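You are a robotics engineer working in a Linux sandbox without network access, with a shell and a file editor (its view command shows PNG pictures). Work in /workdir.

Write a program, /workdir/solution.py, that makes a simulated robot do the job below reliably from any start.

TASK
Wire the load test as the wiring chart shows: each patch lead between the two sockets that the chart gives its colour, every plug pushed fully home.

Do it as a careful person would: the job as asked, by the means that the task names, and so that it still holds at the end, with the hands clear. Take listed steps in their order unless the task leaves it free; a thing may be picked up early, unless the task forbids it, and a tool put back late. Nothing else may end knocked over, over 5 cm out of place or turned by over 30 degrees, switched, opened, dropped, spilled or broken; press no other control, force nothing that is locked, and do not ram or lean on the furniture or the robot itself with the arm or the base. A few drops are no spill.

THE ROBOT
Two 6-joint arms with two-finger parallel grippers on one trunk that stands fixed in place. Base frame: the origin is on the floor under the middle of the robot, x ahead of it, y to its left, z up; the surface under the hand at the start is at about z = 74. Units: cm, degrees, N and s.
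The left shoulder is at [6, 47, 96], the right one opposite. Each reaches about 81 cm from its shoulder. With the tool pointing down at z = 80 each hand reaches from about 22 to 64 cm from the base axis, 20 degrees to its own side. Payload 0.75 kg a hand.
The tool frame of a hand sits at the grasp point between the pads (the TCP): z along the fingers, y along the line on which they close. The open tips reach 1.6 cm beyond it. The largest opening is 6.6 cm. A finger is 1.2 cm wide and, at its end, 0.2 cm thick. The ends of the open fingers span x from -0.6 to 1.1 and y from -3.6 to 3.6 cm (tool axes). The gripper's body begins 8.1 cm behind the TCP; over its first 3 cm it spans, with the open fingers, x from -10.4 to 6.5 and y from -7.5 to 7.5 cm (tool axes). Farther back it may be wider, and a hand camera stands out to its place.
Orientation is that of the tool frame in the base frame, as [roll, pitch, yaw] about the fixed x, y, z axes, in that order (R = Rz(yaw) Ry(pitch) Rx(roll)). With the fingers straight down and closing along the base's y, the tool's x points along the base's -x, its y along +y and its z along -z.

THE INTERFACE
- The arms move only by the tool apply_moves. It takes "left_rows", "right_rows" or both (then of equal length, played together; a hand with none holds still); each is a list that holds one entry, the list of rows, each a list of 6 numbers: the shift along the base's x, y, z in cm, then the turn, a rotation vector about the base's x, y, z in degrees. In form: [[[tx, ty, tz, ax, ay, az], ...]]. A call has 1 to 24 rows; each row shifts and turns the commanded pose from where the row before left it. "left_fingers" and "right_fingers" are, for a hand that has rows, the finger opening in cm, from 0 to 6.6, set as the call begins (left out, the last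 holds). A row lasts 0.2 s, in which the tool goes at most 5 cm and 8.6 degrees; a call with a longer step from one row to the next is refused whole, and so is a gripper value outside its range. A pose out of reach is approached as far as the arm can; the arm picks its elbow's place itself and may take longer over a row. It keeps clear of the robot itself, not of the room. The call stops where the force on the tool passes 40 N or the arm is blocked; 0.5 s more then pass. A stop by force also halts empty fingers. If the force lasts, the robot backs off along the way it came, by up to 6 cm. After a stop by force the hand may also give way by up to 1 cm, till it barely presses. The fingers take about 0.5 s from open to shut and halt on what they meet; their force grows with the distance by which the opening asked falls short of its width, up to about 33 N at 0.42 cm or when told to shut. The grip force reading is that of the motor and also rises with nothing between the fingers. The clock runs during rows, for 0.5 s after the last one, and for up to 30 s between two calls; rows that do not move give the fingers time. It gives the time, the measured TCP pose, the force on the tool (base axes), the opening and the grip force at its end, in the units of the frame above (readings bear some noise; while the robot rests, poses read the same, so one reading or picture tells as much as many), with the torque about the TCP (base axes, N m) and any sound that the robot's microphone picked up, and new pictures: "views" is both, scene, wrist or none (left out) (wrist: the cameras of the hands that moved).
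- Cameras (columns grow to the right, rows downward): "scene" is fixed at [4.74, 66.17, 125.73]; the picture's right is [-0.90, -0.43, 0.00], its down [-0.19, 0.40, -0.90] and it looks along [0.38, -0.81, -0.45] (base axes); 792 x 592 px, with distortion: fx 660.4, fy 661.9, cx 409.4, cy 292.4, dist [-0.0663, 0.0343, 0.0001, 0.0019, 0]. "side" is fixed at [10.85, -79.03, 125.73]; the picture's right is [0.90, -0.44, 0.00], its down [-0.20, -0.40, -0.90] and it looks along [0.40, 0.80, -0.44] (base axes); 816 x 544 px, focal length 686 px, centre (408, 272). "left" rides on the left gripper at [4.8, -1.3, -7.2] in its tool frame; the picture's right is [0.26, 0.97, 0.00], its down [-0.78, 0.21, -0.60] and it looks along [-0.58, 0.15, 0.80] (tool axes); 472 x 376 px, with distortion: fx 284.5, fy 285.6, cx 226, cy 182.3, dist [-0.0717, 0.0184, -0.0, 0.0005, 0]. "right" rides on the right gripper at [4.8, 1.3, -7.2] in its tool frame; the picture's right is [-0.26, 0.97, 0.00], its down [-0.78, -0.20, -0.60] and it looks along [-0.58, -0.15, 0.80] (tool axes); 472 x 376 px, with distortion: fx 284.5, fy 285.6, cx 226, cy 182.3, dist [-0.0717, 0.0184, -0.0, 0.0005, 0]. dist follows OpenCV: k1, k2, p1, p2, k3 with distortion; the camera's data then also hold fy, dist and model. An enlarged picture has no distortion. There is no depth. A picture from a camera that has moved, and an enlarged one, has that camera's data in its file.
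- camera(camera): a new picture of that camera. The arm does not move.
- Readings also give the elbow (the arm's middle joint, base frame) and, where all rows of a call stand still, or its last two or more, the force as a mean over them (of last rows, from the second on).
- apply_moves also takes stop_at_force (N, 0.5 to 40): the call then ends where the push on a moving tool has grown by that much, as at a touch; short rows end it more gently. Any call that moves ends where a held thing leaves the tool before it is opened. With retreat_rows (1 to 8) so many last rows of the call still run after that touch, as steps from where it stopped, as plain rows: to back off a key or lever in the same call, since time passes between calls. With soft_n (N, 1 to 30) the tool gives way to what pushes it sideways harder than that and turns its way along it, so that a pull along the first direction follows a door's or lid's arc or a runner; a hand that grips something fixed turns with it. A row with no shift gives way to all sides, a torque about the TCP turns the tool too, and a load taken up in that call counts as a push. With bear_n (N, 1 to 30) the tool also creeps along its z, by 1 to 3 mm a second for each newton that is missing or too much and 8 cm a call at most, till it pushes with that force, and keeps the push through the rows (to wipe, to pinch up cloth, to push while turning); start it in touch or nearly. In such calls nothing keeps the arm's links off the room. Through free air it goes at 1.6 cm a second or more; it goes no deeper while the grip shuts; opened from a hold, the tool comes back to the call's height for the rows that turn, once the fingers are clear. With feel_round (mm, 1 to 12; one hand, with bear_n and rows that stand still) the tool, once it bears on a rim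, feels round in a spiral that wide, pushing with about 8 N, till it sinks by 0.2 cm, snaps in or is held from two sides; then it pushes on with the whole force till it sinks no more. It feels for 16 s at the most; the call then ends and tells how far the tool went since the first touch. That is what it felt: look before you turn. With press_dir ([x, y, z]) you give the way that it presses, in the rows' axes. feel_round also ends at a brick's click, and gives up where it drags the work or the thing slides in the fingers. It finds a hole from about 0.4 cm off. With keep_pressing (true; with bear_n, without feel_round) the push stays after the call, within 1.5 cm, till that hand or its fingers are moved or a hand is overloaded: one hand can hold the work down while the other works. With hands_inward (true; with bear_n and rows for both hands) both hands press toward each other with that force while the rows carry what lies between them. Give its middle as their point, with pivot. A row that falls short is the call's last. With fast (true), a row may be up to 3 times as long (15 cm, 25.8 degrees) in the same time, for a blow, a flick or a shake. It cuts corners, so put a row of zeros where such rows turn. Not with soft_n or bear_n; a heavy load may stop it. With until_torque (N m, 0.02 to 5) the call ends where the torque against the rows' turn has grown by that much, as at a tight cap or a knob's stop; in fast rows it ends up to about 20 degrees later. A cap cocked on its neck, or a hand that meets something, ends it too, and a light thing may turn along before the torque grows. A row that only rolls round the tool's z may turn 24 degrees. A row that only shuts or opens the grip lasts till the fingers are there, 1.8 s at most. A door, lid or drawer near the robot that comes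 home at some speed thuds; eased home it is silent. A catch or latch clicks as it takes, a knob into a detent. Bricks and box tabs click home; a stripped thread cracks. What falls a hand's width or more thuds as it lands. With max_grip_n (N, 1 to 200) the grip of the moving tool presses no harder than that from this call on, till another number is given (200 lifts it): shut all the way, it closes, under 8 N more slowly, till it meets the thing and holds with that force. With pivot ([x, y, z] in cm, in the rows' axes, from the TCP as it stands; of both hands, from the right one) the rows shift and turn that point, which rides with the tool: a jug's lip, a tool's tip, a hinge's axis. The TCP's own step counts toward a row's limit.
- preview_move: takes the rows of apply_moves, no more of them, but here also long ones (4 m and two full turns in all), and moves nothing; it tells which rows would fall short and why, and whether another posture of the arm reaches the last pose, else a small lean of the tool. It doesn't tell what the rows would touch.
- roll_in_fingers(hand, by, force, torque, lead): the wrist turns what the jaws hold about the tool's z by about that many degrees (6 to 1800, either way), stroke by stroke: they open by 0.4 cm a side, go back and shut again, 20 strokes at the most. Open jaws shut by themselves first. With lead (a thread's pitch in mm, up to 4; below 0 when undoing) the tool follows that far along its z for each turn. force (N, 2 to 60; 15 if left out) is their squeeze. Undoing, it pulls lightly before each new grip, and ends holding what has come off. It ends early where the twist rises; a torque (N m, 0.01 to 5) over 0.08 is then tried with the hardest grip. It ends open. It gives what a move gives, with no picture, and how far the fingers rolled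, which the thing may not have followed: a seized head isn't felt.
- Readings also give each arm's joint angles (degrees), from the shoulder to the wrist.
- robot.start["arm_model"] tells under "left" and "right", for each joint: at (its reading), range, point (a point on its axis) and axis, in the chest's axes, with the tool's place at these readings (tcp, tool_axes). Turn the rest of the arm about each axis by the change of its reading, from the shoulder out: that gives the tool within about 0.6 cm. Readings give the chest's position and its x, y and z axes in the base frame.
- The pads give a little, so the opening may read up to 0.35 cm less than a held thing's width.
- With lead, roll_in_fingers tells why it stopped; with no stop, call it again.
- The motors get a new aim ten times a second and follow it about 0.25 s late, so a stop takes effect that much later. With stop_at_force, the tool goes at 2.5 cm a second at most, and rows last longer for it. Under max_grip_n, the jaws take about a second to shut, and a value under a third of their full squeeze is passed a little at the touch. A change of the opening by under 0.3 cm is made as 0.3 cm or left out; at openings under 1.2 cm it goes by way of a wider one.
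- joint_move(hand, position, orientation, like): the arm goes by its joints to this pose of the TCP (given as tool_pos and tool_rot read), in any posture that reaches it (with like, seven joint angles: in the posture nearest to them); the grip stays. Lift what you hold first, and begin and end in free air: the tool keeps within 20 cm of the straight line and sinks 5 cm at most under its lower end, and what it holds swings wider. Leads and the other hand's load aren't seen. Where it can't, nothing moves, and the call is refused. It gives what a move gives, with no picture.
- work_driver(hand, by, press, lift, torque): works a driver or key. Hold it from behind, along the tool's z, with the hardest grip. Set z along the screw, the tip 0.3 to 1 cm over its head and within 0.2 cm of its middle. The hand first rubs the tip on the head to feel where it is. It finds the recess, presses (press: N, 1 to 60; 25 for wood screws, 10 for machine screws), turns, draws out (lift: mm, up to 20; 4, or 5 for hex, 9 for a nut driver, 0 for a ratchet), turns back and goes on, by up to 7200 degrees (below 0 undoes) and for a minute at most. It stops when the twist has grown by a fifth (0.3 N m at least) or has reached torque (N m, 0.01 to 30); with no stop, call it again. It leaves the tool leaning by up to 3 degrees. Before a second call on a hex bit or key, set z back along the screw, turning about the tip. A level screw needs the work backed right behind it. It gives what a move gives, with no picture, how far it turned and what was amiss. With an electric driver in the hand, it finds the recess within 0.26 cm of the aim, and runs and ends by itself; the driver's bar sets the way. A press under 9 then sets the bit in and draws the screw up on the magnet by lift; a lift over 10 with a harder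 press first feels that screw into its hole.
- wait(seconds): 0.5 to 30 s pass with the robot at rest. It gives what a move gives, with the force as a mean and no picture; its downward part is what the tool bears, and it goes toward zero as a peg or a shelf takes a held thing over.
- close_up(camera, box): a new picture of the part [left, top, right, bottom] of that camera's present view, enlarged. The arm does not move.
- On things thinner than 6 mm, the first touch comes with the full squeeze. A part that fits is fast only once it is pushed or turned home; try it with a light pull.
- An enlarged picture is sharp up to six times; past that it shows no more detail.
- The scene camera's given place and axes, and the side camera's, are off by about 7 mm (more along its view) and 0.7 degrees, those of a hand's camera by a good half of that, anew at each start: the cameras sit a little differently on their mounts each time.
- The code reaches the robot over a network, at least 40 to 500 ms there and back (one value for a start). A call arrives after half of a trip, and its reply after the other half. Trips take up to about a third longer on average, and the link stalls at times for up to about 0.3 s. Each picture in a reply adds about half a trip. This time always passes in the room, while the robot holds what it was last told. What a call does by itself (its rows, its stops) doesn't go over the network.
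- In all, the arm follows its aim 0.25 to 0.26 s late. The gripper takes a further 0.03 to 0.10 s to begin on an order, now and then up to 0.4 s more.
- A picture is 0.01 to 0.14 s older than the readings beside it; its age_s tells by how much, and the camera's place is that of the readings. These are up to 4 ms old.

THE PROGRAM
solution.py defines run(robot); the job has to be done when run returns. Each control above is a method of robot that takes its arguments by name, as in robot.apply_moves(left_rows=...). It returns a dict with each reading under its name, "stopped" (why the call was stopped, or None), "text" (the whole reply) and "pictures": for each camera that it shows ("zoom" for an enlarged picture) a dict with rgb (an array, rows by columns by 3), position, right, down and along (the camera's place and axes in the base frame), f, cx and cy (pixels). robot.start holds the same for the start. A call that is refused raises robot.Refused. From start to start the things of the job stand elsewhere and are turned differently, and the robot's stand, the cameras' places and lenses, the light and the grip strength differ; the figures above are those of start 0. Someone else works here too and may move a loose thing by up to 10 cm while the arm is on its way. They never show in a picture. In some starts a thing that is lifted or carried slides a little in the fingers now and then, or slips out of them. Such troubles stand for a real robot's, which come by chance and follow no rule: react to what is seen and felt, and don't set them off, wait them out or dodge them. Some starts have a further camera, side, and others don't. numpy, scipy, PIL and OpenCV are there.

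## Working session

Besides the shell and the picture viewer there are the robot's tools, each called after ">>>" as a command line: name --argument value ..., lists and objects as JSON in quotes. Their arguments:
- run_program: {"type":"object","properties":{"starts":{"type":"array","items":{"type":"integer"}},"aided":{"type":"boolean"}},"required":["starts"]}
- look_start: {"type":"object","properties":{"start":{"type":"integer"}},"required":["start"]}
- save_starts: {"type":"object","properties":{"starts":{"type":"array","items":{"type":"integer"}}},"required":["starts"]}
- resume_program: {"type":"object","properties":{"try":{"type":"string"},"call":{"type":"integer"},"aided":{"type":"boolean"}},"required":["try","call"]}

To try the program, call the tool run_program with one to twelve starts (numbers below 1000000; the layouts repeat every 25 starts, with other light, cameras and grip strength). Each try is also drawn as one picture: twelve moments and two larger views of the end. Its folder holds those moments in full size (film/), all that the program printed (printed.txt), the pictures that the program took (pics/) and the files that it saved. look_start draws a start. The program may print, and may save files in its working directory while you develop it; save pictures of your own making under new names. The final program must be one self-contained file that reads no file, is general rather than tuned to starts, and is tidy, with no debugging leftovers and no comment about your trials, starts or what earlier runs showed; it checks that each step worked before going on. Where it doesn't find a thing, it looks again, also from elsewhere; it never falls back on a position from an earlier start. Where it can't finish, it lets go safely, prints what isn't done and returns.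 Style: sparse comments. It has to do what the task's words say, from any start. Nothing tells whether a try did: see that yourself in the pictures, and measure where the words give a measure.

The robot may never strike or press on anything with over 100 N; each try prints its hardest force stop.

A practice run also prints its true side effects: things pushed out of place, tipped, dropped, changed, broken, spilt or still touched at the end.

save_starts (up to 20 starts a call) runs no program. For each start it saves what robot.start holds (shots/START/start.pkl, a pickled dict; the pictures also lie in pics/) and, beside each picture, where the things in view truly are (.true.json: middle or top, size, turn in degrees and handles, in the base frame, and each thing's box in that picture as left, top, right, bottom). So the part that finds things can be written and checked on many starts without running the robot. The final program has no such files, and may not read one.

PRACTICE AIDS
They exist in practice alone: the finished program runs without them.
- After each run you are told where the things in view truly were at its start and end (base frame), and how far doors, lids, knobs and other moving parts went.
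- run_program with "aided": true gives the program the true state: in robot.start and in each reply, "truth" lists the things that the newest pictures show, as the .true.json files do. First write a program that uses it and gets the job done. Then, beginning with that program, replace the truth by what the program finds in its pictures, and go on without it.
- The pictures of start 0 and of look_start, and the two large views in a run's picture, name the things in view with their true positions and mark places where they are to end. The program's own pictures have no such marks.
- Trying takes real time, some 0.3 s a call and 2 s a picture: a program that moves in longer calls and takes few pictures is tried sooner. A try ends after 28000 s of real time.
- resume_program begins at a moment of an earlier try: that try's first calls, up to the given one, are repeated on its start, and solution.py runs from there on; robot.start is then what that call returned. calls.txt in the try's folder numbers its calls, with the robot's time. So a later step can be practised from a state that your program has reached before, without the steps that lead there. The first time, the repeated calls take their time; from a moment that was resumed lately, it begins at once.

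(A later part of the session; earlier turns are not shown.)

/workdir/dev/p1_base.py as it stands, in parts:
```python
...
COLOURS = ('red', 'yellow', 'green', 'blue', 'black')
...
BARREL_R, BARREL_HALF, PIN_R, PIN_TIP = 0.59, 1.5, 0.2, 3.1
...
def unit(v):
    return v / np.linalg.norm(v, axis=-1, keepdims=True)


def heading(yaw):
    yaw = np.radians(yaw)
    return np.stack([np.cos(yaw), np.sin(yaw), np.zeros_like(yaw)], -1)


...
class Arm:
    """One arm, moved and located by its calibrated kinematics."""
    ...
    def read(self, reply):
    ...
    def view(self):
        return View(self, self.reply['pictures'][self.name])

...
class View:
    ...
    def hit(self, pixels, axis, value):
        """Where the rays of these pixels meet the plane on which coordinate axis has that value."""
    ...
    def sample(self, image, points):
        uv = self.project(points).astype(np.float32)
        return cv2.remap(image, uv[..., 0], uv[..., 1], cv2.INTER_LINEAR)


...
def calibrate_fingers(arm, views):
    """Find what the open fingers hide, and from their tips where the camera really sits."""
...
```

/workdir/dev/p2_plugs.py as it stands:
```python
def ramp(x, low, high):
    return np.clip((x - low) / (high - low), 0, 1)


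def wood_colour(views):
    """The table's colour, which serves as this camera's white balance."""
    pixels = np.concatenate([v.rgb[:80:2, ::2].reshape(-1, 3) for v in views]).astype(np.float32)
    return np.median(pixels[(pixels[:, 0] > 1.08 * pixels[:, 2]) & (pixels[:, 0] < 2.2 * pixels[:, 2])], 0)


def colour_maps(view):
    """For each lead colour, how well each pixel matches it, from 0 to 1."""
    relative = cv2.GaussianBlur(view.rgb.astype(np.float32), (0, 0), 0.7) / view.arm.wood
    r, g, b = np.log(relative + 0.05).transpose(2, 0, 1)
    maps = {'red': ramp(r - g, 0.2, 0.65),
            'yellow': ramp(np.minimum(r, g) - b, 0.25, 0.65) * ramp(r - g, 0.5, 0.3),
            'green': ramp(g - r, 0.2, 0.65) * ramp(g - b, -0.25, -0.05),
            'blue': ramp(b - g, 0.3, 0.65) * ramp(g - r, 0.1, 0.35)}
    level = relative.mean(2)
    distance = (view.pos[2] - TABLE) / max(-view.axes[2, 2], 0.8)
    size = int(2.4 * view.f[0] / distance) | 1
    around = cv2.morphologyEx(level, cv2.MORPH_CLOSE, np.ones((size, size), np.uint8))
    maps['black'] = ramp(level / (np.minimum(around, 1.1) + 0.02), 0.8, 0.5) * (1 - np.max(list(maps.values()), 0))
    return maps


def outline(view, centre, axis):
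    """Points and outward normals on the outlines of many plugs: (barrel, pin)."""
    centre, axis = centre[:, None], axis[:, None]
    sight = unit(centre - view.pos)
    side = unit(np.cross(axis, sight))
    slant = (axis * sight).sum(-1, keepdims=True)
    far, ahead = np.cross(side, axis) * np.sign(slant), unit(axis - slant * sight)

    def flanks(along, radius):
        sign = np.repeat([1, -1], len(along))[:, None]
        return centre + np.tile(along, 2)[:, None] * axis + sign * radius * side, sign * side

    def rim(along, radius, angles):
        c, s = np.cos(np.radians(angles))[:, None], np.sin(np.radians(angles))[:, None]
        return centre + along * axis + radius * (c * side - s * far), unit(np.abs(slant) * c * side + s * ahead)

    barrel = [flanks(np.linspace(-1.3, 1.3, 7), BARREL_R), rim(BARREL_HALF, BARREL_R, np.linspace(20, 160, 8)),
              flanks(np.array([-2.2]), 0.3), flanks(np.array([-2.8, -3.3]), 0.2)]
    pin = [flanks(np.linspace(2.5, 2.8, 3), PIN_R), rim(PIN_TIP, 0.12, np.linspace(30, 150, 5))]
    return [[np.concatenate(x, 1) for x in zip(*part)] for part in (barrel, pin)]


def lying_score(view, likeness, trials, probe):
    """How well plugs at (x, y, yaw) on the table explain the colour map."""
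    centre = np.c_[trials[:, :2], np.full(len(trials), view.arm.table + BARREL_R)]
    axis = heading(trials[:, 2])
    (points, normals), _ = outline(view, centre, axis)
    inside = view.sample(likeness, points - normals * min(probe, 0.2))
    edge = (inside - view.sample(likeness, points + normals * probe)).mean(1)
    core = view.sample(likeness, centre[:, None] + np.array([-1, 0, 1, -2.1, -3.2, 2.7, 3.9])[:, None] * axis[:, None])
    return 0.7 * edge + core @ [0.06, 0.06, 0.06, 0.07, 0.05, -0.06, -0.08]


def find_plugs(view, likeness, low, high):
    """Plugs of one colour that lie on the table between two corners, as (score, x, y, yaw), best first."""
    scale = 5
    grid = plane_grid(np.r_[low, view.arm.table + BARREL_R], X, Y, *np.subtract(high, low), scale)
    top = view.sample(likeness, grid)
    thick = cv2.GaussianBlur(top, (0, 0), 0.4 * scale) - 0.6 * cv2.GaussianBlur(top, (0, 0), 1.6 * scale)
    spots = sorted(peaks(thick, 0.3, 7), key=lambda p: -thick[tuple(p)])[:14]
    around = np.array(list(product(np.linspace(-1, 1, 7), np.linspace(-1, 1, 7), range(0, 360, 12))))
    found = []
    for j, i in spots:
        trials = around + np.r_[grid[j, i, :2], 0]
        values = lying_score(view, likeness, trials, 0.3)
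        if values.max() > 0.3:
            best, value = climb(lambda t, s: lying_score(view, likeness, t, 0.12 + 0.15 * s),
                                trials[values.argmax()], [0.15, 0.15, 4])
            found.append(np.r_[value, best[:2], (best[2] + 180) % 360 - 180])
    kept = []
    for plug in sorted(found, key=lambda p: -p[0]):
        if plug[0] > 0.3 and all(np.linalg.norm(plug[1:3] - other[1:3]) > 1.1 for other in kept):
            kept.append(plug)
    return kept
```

View /workdir/v/a.png

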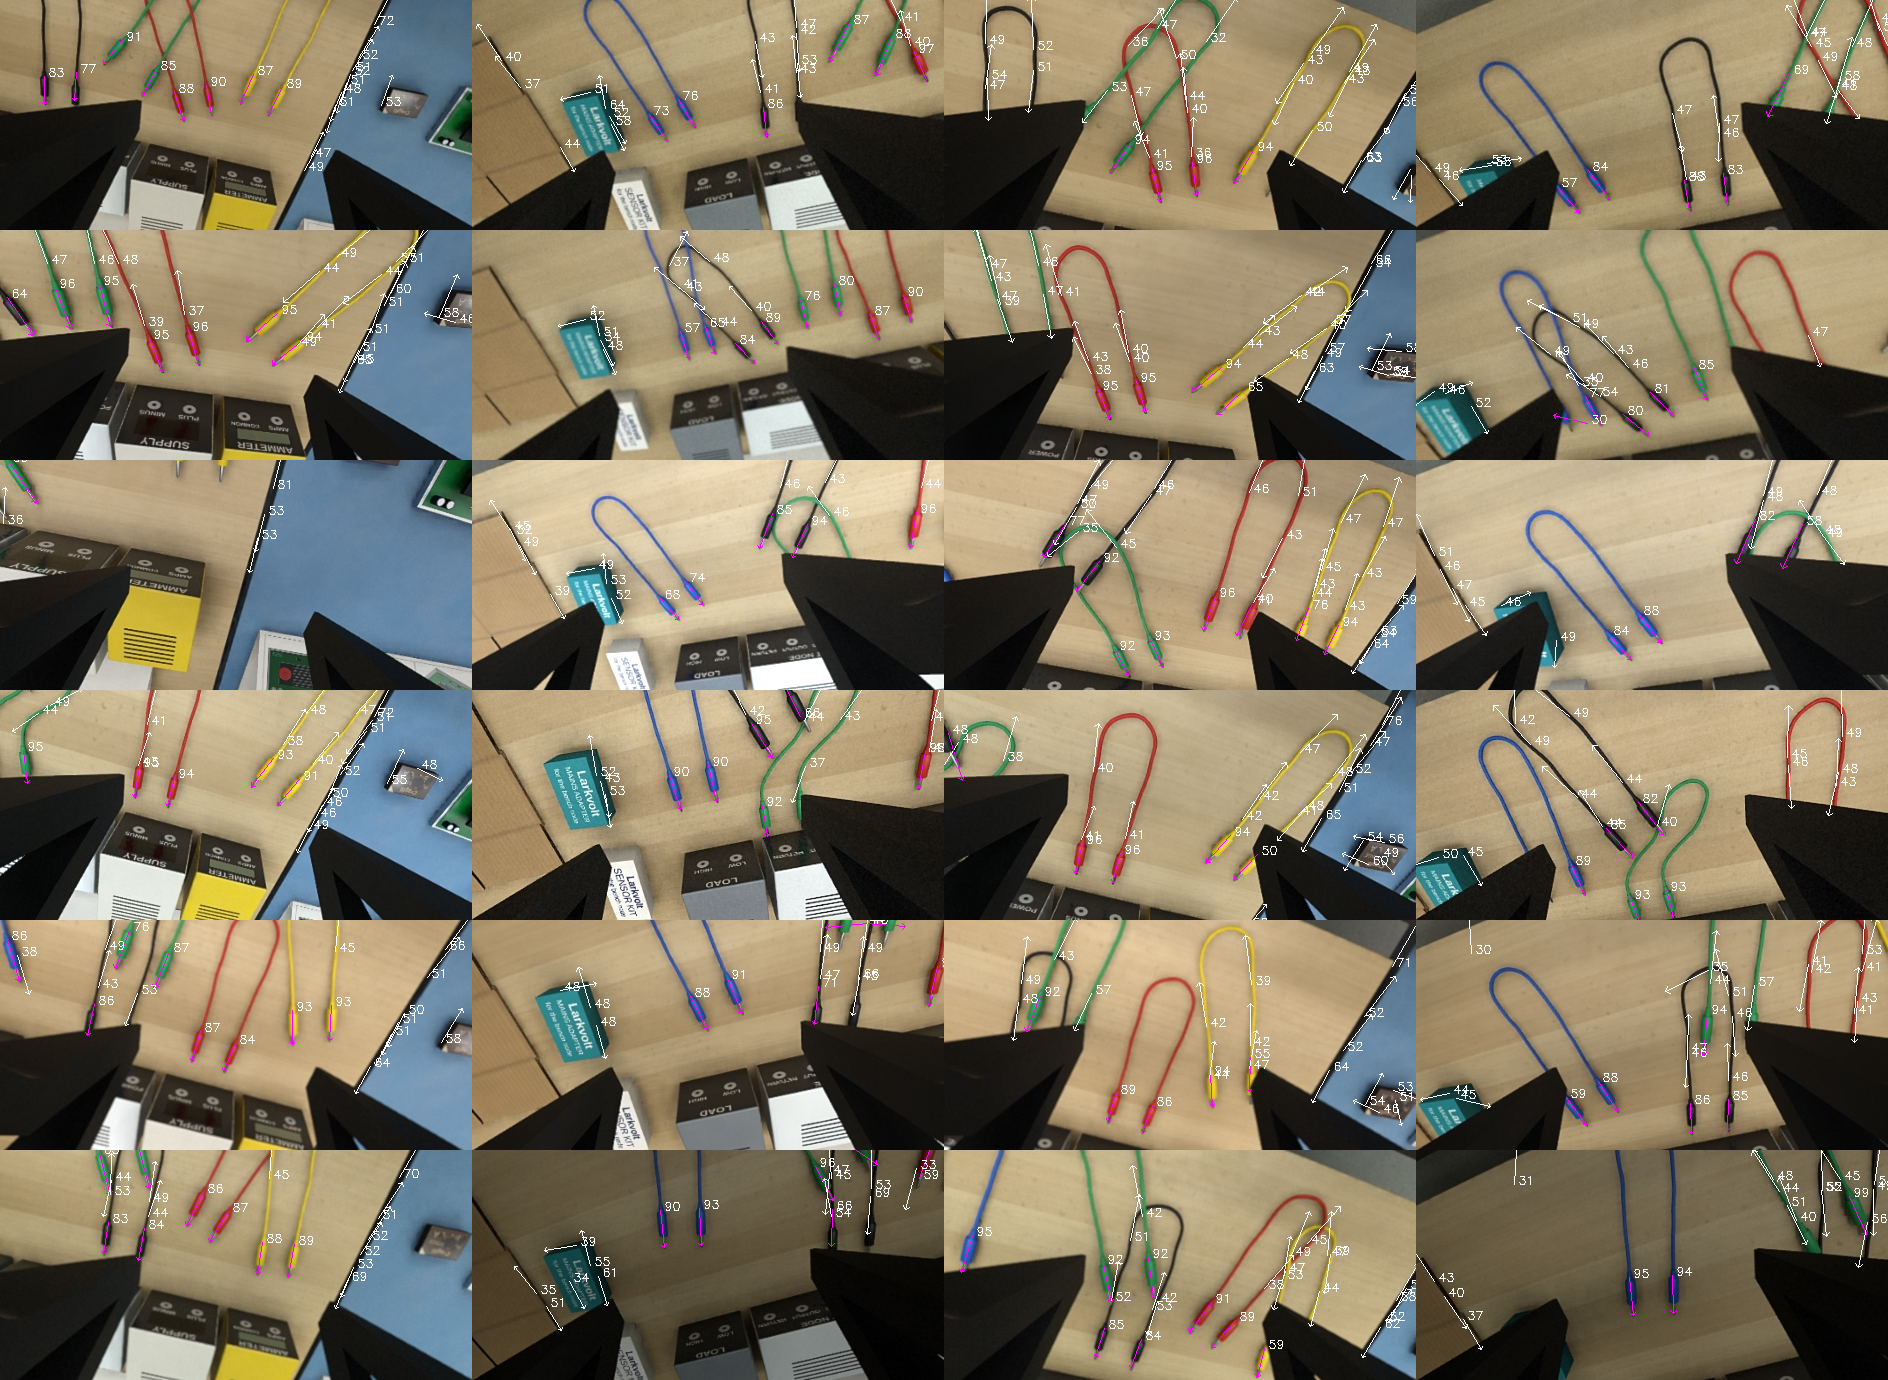

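```bash
cd /workdir; python3 - <<'E'
s=open('dev/p2_plugs.py').read()
a=s.index('def outline'); b=s.index('def find_plugs')
s=s[:a]+'''def outline(view, centre, axis):
    """Points and outward normals on the outlines of many plugs, part by part."""
    centre, axis = centre[:, None], axis[:, None]
    sight = unit(centre - view.pos)
    side = unit(np.cross(axis, sight))
    slant = (axis * sight).sum(-1, keepdims=True)
    far, ahead = np.cross(side, axis) * np.sign(slant), unit(axis - slant * sight)

    def flank(along, offsets):
        along, offsets = (np.array(v, float)[:, None] for v in np.broadcast_arrays(along, offsets))
        return centre + along * axis + offsets * side, np.sign(offsets) * side

    def rim(along, radius, angles):
        c, s = np.cos(np.radians(angles))[:, None], np.sin(np.radians(angles))[:, None]
        return centre + along * axis + radius * (c * side - s * far), unit(np.abs(slant) * c * side + s * ahead)

    barrel = np.linspace(-1.2, 1.2, 6)
    return {'left': flank(barrel, BARREL_R), 'right': flank(barrel, -BARREL_R),
            'front': rim(BARREL_HALF, BARREL_R, np.array([25, 40, 55, 125, 140, 155])),
            'tail': flank([-2.3, -2.3, -3.0, -3.0], [0.28, -0.28, 0.2, -0.2])}


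def lying_score(view, likeness, trials, probe):
    """How well plugs at (x, y, yaw) on the table explain the colour map."""
    centre = np.c_[trials[:, :2], np.full(len(trials), view.arm.table + BARREL_R)]
    axis = heading(trials[:, 2])
    edge = {name: (view.sample(likeness, points - normals * min(probe, 0.2))
                   - view.sample(likeness, points + normals * probe)).mean(1)
            for name, (points, normals) in outline(view, centre, axis).items()}
    core = view.sample(likeness, centre[:, None] + np.array([-1, 0, 1, -2.1, -3.2, 2.7, 3.9])[:, None] * axis[:, None])
    return (0.4 * np.minimum(edge['left'], edge['right']) + 0.2 * edge['front'] + 0.15 * edge['tail']
            + core @ [0.04, 0.04, 0.04, 0.07, 0.06, -0.05, -0.08])


def in_sight(view, x, y, yaw):
    """Whether a plug lying there would be wholly in the picture and clear of the open fingers."""
    along, side = heading(yaw), heading(yaw + 90)
    points = [np.array([x, y, view.arm.table + BARREL_R]) + a * along + s * side
              for a, s in ((-3, 0), (-1.5, 0.7), (-1.5, -0.7), (1.8, 0.7), (1.8, -0.7))]
    return view.sample(view.clear, np.array([points])).min() > 0.5


'''+s[b:]
s=s.replace("ramp(b - g, 0.3, 0.65) * ramp(g - r, 0.1, 0.35)","ramp(b - g, 0.2, 0.55) * ramp(g - r, 0.05, 0.25)")
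s=s.replace("if plug[0] > 0.3 and all(","if plug[0] > 0.3 and in_sight(view, *plug[1:]) and all(")
open('dev/p2_plugs.py','w').write(s)
E
cat > /tmp/t11.py <<'E'
import sys; sys.path.insert(0,'/workdir/dev')
exec(open('/workdir/dev/p1_base.py').read()+open('/workdir/dev/p2_plugs.py').read())
import pickle,time,types
np.set_printoptions(precision=2,suppress=True,linewidth=170)
G={c:[] for c in COLOURS};B={c:[] for c in COLOURS};miss=[]
for s in range(1,7):
    L=pickle.load(open(f'/workdir/runs/013_start{s}/log.pkl','rb')); rb=types.SimpleNamespace(start=L[0][1]); arms=[Arm(rb,h) for h in('left','right')]; V=[]
    cal=pickle.load(open(f'/tmp/cal{s}.pkl','rb'))
    for a,c in zip(arms,cal): a.mount,a.offsets,a.clear=c
    for tag,r in L:
        if tag in('start','A','T'):
            for a in arms:
                if a.name in r['pictures']: a.read(r); V.append((tag,a.view(),r))
    for a in arms: a.wood=wood_colour([v for t,v,r in V if v.arm is a])
    for tag,v,r in V:
        if tag=='A': continue
        t0=time.time(); M=colour_maps(v); v.clear=v.arm.clear.astype(np.float32)
        for c in COLOURS:
            T=[t for t in r['truth'] if t['name']==c+' patch plug']; hit=set()
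            for p in find_plugs(v,M[c]*v.clear,(18,-45),(51,45)):
                cen=p[1:3]+.8*heading(p[3])[:2]
                e=min([(np.linalg.norm(cen-t['centre'][:2]),(p[3]-t['yaw']-90+180)%360-180,k) for k,t in enumerate(T)]+[(99,0,0)])
                (G if e[0]<1.2 and abs(e[1])<10 else B)[c].append(p[0])
                if e[0]<1.2: hit.add(e[2])
            for k,t in enumerate(T):
                if k not in hit and in_sight(v,*(np.array(t['centre'])-.3*heading(t['yaw']+90))[:2],t['yaw']+90): miss.append((s,tag,v.arm.name,c))
        dt=time.time()-t0
for c in COLOURS: print(c,len(G[c]),np.sort(G[c])[:6],'bad',len(B[c]),np.sort(B[c])[::-1][:6])
print(miss,dt)
Ms=[]
for s in range(25):
    rb=types.SimpleNamespace(start=pickle.load(open(f'/workdir/shots/{s}/start.pkl','rb')))
    for h in('left','right'):
        a=Arm(rb,h); calibrate_fingers(a,[a.view()]); Ms.append(a.mount*[1,a.side,1])
print(np.percentile(Ms,[10,25,50,75,90],axis=0))
E
python3 /tmp/t11.py
```

```text
red 26 [0.84 0.84 0.85 0.85 0.86 0.86] bad 33 [0.46 0.44 0.43 0.42 0.41 0.41]
yellow 14 [0.85 0.86 0.87 0.88 0.9  0.92] bad 44 [0.52 0.51 0.47 0.47 0.46 0.46]
green 22 [0.74 0.79 0.85 0.85 0.86 0.86] bad 16 [0.45 0.41 0.4  0.39 0.39 0.38]
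blue 21 [0.75 0.82 0.85 0.88 0.9  0.9 ] bad 35 [0.43 0.43 0.43 0.43 0.42 0.4 ]
black 20 [0.74 0.75 0.75 0.78 0.79 0.85] bad 151 [0.54 0.53 0.52 0.52 0.52 0.51]
[(3, 'T', 'left', 'yellow')] 0.46898341178894043
[[-1.11 -1.11 -1.95]
 [-0.78 -0.77 -1.37]
 [-0.45 -0.2  -0.35]
 [ 0.41 -0.03  0.21]
 [ 1.04  0.13  0.69]]
```

```bash
cd /workdir; ls; ls dev; ls runs | head -50; cat dev/p1_base.py
```

```text
dev
pics
runs
shots
solution.py
start0
v
__pycache__
ba.py
fitk.py
geo.py
kin.py
lib.py
mont.py
p1_base.py
p2_plugs.py
plot.py
truth.py
vis.py
002_start1
004_start0
005_start0
006_start0
007_start0
008_start0
009_start0
010_start0
011_start0
012_start0
013_start1
013_start2
013_start3
013_start4
013_start5
013_start6
014_start2
014_start3
014_start6
"""Wire the load test: read the chart, then plug each lead into its two sockets."""
from itertools import product

import cv2
import numpy as np
from scipy.optimize import least_squares
from scipy.spatial.transform import Rotation as Rot

COLOURS = ('red', 'yellow', 'green', 'blue', 'black')
SOCKETS = 2 * len(COLOURS)
TABLE = 74.0
RING_R, HOLE_R = 0.75, 0.24
BARREL_R, BARREL_HALF, PIN_R, PIN_TIP = 0.59, 1.5, 0.2, 3.1
X, Y, Z = np.eye(3)

JOINTS = [0, 1, 3, 4, 5, 6]
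PLAY = np.radians([0.2, 0.7, 0.5, 0.15, 0.2, 0.1])
STIFFNESS = np.degrees([1.22, 4.6, 5.5, 0.95, 1.85, 0.5]) * 100
OFFSET_SPREAD = np.radians([0.9, 0.35, 0.35, 2.5, 1.5, 2.3])
OPEN = 6.6


class Failed(Exception):
    """A step did not work; the caller may try it another way."""


def unit(v):
    return v / np.linalg.norm(v, axis=-1, keepdims=True)


def heading(yaw):
    yaw = np.radians(yaw)
    return np.stack([np.cos(yaw), np.sin(yaw), np.zeros_like(yaw)], -1)


def attitude(yaw=0.0, pitch=0.0, roll=0.0):
    """Fingers down, leaning forward by pitch, rolled about the heading."""
    return Rot.from_euler('ZXY', [yaw, roll, 180 - pitch], degrees=True)


def climb(score, start, steps, shrinks=(1, 0.4, 0.15)):
    """Coarse-to-fine grid search; score takes many trials at once."""
    grid = np.array(list(product(range(-2, 3), repeat=len(start)))) * steps
    best = np.array(start, float)
    for shrink in shrinks:
        trials = best + grid * shrink
        values = score(trials, shrink)
        best = trials[values.argmax()]
    return best, values.max()


class Arm:
    """One arm, moved and located by its calibrated kinematics."""

    def __init__(self, robot, name):
        self.robot, self.name = robot, name
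        self.side = 1 if name == 'left' else -1
        model, chest = robot.start['arm_model'][name], np.array(robot.start['chest position'])
        self.rest = np.radians(model['at'])[JOINTS]
        self.points = np.array(model['point'])[JOINTS] + chest
        self.axes = unit(np.array(model['axis'])[JOINTS])
        self.tool = np.array(model['tcp']) + chest, Rot.from_matrix(np.array(model['tool_axes']).T).as_matrix()
        self.offsets, self.mount, self.slack = np.zeros(6), np.zeros(3), np.zeros(6)
        self.table = TABLE
        self.read(robot.start)

    def read(self, reply):
        self.reply = reply
        self.q = np.radians(reply[self.name + '_joint angles'])[JOINTS]
        self.width = reply[self.name + '_width']
        self.force = np.array(reply.get(self.name + '_mean force', reply[self.name + '_ft_force']))
        self.reading = (np.array(reply[self.name + '_tool_pos']),
                        Rot.from_euler('xyz', reply[self.name + '_tool_rot'], degrees=True))
        self.pos, self.rot = self.true_pose(self.q, *self.reading)

    def forward(self, q):
        turn, shift, points, axes = np.eye(3), np.zeros(3), [], []
        for point, axis, step in zip(self.points, self.axes,
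                                     Rot.from_rotvec(self.axes * (q - self.rest)[:, None]).as_matrix()):
            points.append(turn @ point + shift)
            axes.append(turn @ axis)
            shift = shift + turn @ (point - step @ point)
            turn = turn @ step
        pos = turn @ self.tool[0] + shift
        return pos, turn @ self.tool[1], np.vstack([np.cross(axes, pos - points).T, np.transpose(axes)])

    def error(self, q, offsets=None):
        """Shift and turn from the read pose to the true one."""
        p0, r0, _ = self.forward(q)
        p1, r1, _ = self.forward(q + (self.offsets if offsets is None else offsets))
        return p1 - p0, Rot.from_matrix(r1 @ r0.T)

    def true_pose(self, q, pos, rot):
        shift, turn = self.error(q)
        return pos + shift, turn * rot

    def joint_change(self, shift, turn):
        """How the joints move when the tool shifts and turns along a straight line."""
        q, weights = self.q.copy(), np.array([1, 1, 1, 20, 20, 20])
        p0, r0, _ = self.forward(q)
        count = int(max(np.linalg.norm(shift) / 2, np.linalg.norm(turn) / 0.05)) + 1
        for part in np.r_[np.linspace(0, 1, count + 1)[1:], 1, 1]:
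            p, r, jac = self.forward(q)
            miss = np.r_[p0 + shift * part - p, (Rot.from_rotvec(turn * part) * Rot.from_matrix(r0 @ r.T)).as_rotvec()]
            jac = jac * weights[:, None]
            q += np.linalg.solve(jac.T @ jac + 0.3 * np.eye(6), jac.T @ (miss * weights))
        return q - self.q

    def posture(self, pos, rot):
        """Share of the arm's full stretch, and the wrist's bend (degrees) in the arm's plane and across it."""
        shoulder, elbow, wrist = self.points[[1, 2, 4]]
        upper, lower = np.linalg.norm(elbow - shoulder), np.linalg.norm(wrist - elbow)
        along = rot.apply(Z)
        span = pos - along * np.linalg.norm(self.tool[0] - wrist) - shoulder
        length, out = np.linalg.norm(span), unit(span * [1, 1, 0])
        forearm = np.arcsin(span[2] / length) - np.arccos(
            min(1.0, (length ** 2 + lower ** 2 - upper ** 2) / (2 * length * lower)))
        return (length / (upper + lower), np.degrees(forearm - np.arctan2(along[2], along @ out)),
                np.degrees(np.arcsin(np.cross(out, along)[2])))

    def send(self, rows, fingers=None, look=False, **options):
        options[self.name + '_rows'] = [np.asarray(rows, float).tolist()]
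        if fingers is not None:
            options[self.name + '_fingers'] = fingers
        if look:
            options['views'] = 'wrist'
        self.read(self.robot.apply_moves(**options))
        return self.reply

    def rows(self, shift, turn, step):
        count = int(max(np.linalg.norm(shift) / step, np.degrees(np.linalg.norm(turn)) / 7.5)) + 1
        return [np.r_[shift, np.degrees(turn)] / count] * count

    def move(self, pos, rot=None, step=4.0, rest=1, **options):
        """Straight to a true pose, taking up the play of the joints on the way."""
        rot = self.rot if rot is None else rot
        change = self.joint_change(pos - self.pos, (rot * self.rot.inv()).as_rotvec())
        shift, turn = self.error(self.q + change)
        lean = np.tanh(change / np.radians(0.2))
        slack = PLAY * lean + self.slack * (1 - np.abs(lean))
        extra = self.forward(self.q + change)[2] @ slack - self.forward(self.q)[2] @ self.slack
        self.slack = slack
        rows = self.rows(pos - shift - self.reading[0] + extra[:3],
                         (turn.inv() * rot * self.reading[1].inv()).as_rotvec() + extra[3:], step)
        rows += [np.zeros(6)] * rest
        while len(rows) > 24:
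            self.send(rows[:12], options.get('fingers'))
            rows = rows[12:]
        return self.send(rows, **options)

    def grip(self, width, look=False):
        return self.send(np.zeros((4, 6)), width, look)

    def compliance(self, point):
        """Shift and turn of the command that raise the push at point by one newton along each axis."""
        jac = self.forward(self.q)[2]
        at_point = jac[:3] + np.cross(jac[3:].T, point - self.pos).T
        return (jac / STIFFNESS) @ at_point.T * np.array([1, 1, 1, 180 / np.pi, 180 / np.pi, 180 / np.pi])[:, None]

    def view(self):
        return View(self, self.reply['pictures'][self.name])

    def zoom(self, points, margin):
        """An enlarged picture that holds these points."""
        size = np.array(self.robot.start['pictures'][self.name]['rgb'].shape[1::-1])
        lens = self.robot.start['pictures'][self.name]
        wide = View(self, lens, self.camera_pose())
        uv = wide.project(points)
        half = size * min(max((np.ptp(uv, axis=0) / 2 + margin) / size), 0.5)
        middle = np.clip((uv.min(0) + uv.max(0)) / 2, half, size - half)
        reply = self.robot.close_up(camera=self.name, box=np.r_[middle - half, middle + half].tolist())
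        return View(self, reply['pictures']['zoom'])

    def camera_pose(self):
        start = self.robot.start
        picture = start['pictures'][self.name]
        turn = self.reading[1] * Rot.from_euler('xyz', start[self.name + '_tool_rot'], degrees=True).inv()
        return (self.reading[0] + turn.apply(np.subtract(picture['position'], start[self.name + '_tool_pos'])),
                turn.apply([picture[k] for k in ('right', 'down', 'along')]))


class View:
    """A wrist picture with its camera at the calibrated place."""

    def __init__(self, arm, picture, pose=None):
        self.arm, self.rgb = arm, picture['rgb']
        self.f = np.array([picture['f'], picture.get('fy', picture['f'])])
        self.centre = np.array([picture['cx'], picture['cy']])
        self.k1, self.k2 = picture.get('dist', (0, 0))[:2]
        pos, axes = pose or (picture['position'], [picture[k] for k in ('right', 'down', 'along')])
        self.taken = arm.q, arm.reading, np.array(pos), Rot.from_matrix(np.transpose(axes))
        self.place()

    def place(self, offsets=None):
        q, (tcp, rot), pos, axes = self.taken
        shift, turn = self.arm.error(q, offsets)
        self.tcp, self.rot = tcp + shift, turn * rot
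        self.pos = self.tcp + turn.apply(pos - tcp) + self.rot.apply(self.arm.mount)
        self.axes = (turn * axes).as_matrix()

    def project(self, points):
        c = (np.asarray(points) - self.pos) @ self.axes
        n = c[..., :2] / np.maximum(c[..., 2:], 1e-3)
        r2 = np.minimum((n * n).sum(-1, keepdims=True), 2.0)
        return n * (1 + self.k1 * r2 + self.k2 * r2 * r2) * self.f + self.centre

    def hit(self, pixels, axis, value):
        """Where the rays of these pixels meet the plane on which coordinate axis has that value."""
        n = bent = (np.asarray(pixels, float) - self.centre) / self.f
        for _ in range(5):
            r2 = (n * n).sum(-1, keepdims=True)
            n = bent / (1 + self.k1 * r2 + self.k2 * r2 * r2)
        ray = np.concatenate([n, np.ones_like(n[..., :1])], -1) @ self.axes.T
        return self.pos + ray * ((value - self.pos[axis]) / ray[..., axis:axis + 1])

    def sample(self, image, points):
        uv = self.project(points).astype(np.float32)
        return cv2.remap(image, uv[..., 0], uv[..., 1], cv2.INTER_LINEAR)


def plane_grid(origin, across, down, width, height, scale):
    i, j = np.meshgrid(np.arange(int(width * scale)), np.arange(int(height * scale)))
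    return origin + (i[..., None] * across + j[..., None] * down) / scale


def peaks(score, least, gap):
    top = (score >= cv2.dilate(score, np.ones((gap, gap), np.uint8))) & (score > least)
    top[[0, -1]] = top[:, [0, -1]] = False
    return np.argwhere(top)


def subpixel(score, j, i):
    def offset(a, b, c):
        return 0.5 * (a - c) / min(a - 2 * b + c, -1e-9)
    return np.array([i + offset(*score[j, i - 1:i + 2]), j + offset(*score[j - 1:j + 2, i])])


def correlate(image, template, support):
    t = (template - template[support].mean()) * support
    box = support.astype(np.float32) / support.sum()
    mean = cv2.filter2D(image, -1, box)
    spread = np.sqrt(np.maximum(cv2.filter2D(image * image, -1, box) - mean * mean, 25))
    return cv2.filter2D(image, -1, (t / np.sqrt((t * t).sum() * support.sum())).astype(np.float32)) / spread


def find_rings(view, panel_x):
    """Pixels of the socket rings that lie in one row, from left to right."""
    scale, origin = 10, np.array([panel_x, 55, TABLE + 16])
    gray = view.sample(view.rgb.astype(np.float32).mean(2), plane_grid(origin, -Y, -Z, 110, 24, scale))
    blur = scale * np.linalg.norm(view.pos - [panel_x, view.pos[1], TABLE]) / view.f[0]
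    radius = np.hypot(*np.mgrid[-14:15, -14:15]) / scale
    score = np.zeros_like(gray)
    for size in (0.82, 1.0, 1.2):
        ring = ((radius < RING_R * size) & (radius > HOLE_R * size)).astype(np.float32)
        score = np.maximum(score, correlate(gray, cv2.GaussianBlur(ring, (0, 0), blur), radius < 1.15 * size))
    found = []
    for j, i in peaks(score, 0.7, 15):
        patch = gray[j - 14:j + 15, i - 14:i + 15]
        if patch.shape == radius.shape:
            inner, outer = patch[(radius > 0.35) & (radius < 0.55)], patch[(radius > 1.05) & (radius < 1.3)]
            if np.median(inner) > 1.5 * np.median(outer) and np.percentile(outer, 5) > 0:
                found.append(subpixel(score, j, i) / scale)
    found = np.array(sorted(found, key=lambda p: p[0])).reshape(-1, 2)
    row = found[:0]
    for k, a in enumerate(found):
        for b in found[k + 1:]:
            d = unit(b - a)
            near = np.abs((found - a) @ [d[1], -d[0]]) < 0.3
            if abs(d[1]) < 0.25 and near.sum() > len(row):
                row = found[near]
    return view.project(origin - row @ [Y, Z])


def match_row(view, pixels, sockets, doubt):
    """Which socket each ring is, from the pattern of their gaps; None if that is not clear."""
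    if len(pixels) < 2:
        return None
    seen, known = view.hit(pixels, 0, sockets[:, 0].mean())[:, 1], sockets[:, 1]
    fits = []
    for i in range(len(known)):
        for j in range(i + len(seen) - 1, len(known)):
            stretch = (known[j] - known[i]) / (seen[-1] - seen[0])
            mapped = known[i] + stretch * (seen - seen[0])
            index = np.abs(mapped[:, None] - known).argmin(1)
            cost = (((mapped - known[index]) / 0.35) ** 2).sum() + (np.log(stretch) / (0.03 * doubt)) ** 2
            fits.append((cost + ((mapped - seen).mean() / doubt) ** 2, tuple(index)))
    fits.sort()
    if fits and fits[0][0] < 25 and not any(c < fits[0][0] + 6 and k != fits[0][1] for c, k in fits):
        return np.array(fits[0][1])
    return None


def fit_rig(arms, sightings, sockets):
    """Socket places that explain all ring sightings; sets the joint offsets of the arms as well."""
    def places(p):
        y = p[15:]
        return np.c_[p[12] + p[14] * (y - y.mean()), y, np.full(len(y), p[13])]

    def misfit(p):
        out = [p[:12], p[14:15] / 0.02]
        for view, pixels, index in sightings:
            offsets = p[:12].reshape(2, 6)[arms.index(view.arm)] * OFFSET_SPREAD
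            view.place(offsets)
            out.append((view.project(places(p)[index]) - pixels).ravel() * 2 / np.sqrt(len(index)))
            out.append((view.tcp - view.taken[1][0]) / 1.5)
        return np.concatenate(out)

    first = np.r_[np.concatenate([arm.offsets / OFFSET_SPREAD for arm in arms]),
                  sockets[:, 0].mean(), sockets[:, 2].mean(), 0, sockets[:, 1]]
    p = least_squares(misfit, first, loss='soft_l1', ftol=1e-4).x
    for arm, offsets in zip(arms, p[:12].reshape(2, 6)):
        arm.offsets = offsets * OFFSET_SPREAD
        arm.read(arm.reply)
    return places(p)


def calibrate_fingers(arm, views):
    """Find what the open fingers hide, and from their tips where the camera really sits."""
    brightest = cv2.GaussianBlur(np.max([v.rgb for v in views], 0).max(2), (0, 0), 1)
    labels = cv2.connectedComponents((brightest < 0.5 * np.median(brightest[:60])).astype(np.uint8))[1]
    view, fingers, corners, tips = views[0], np.zeros(labels.shape, bool), [], []
    for side in (-1, 1):
        tip, inward, shank = view.tcp + view.rot.apply(
            [[0.6, side * OPEN / 2, 1.6], [1.6, side * (OPEN / 2 - 1), 1.6], [0.6, side * (OPEN / 2 + 0.8), -0.5]])
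        u, v = view.project(shank).astype(int)
        near = labels[v - 15:v + 15, u - 15:u + 15]
        if not near.any():
            raise Failed('the fingers are not seen')
        finger = labels == np.bincount(near[near > 0]).argmax()
        pixels = np.argwhere(finger)[:, ::-1]
        pixels = pixels[np.linalg.norm(pixels - view.project(tip), axis=1) < 45]
        way = unit(view.project(inward) - view.project(tip))
        corners.append(pixels[np.argsort(pixels @ way)[-3:]].mean(0) + 1.5 * way)
        tips.append(tip)
        fingers |= finger

    def misfit(mount):
        return np.r_[(view.project(tips - view.rot.apply(mount)) - corners).ravel(), mount / 0.5]

    arm.mount = arm.mount + least_squares(misfit, np.zeros(3)).x
    arm.clear = cv2.dilate(fingers.astype(np.uint8), np.ones((7, 7), np.uint8)) == 0
    for view in views:
        view.place()
```

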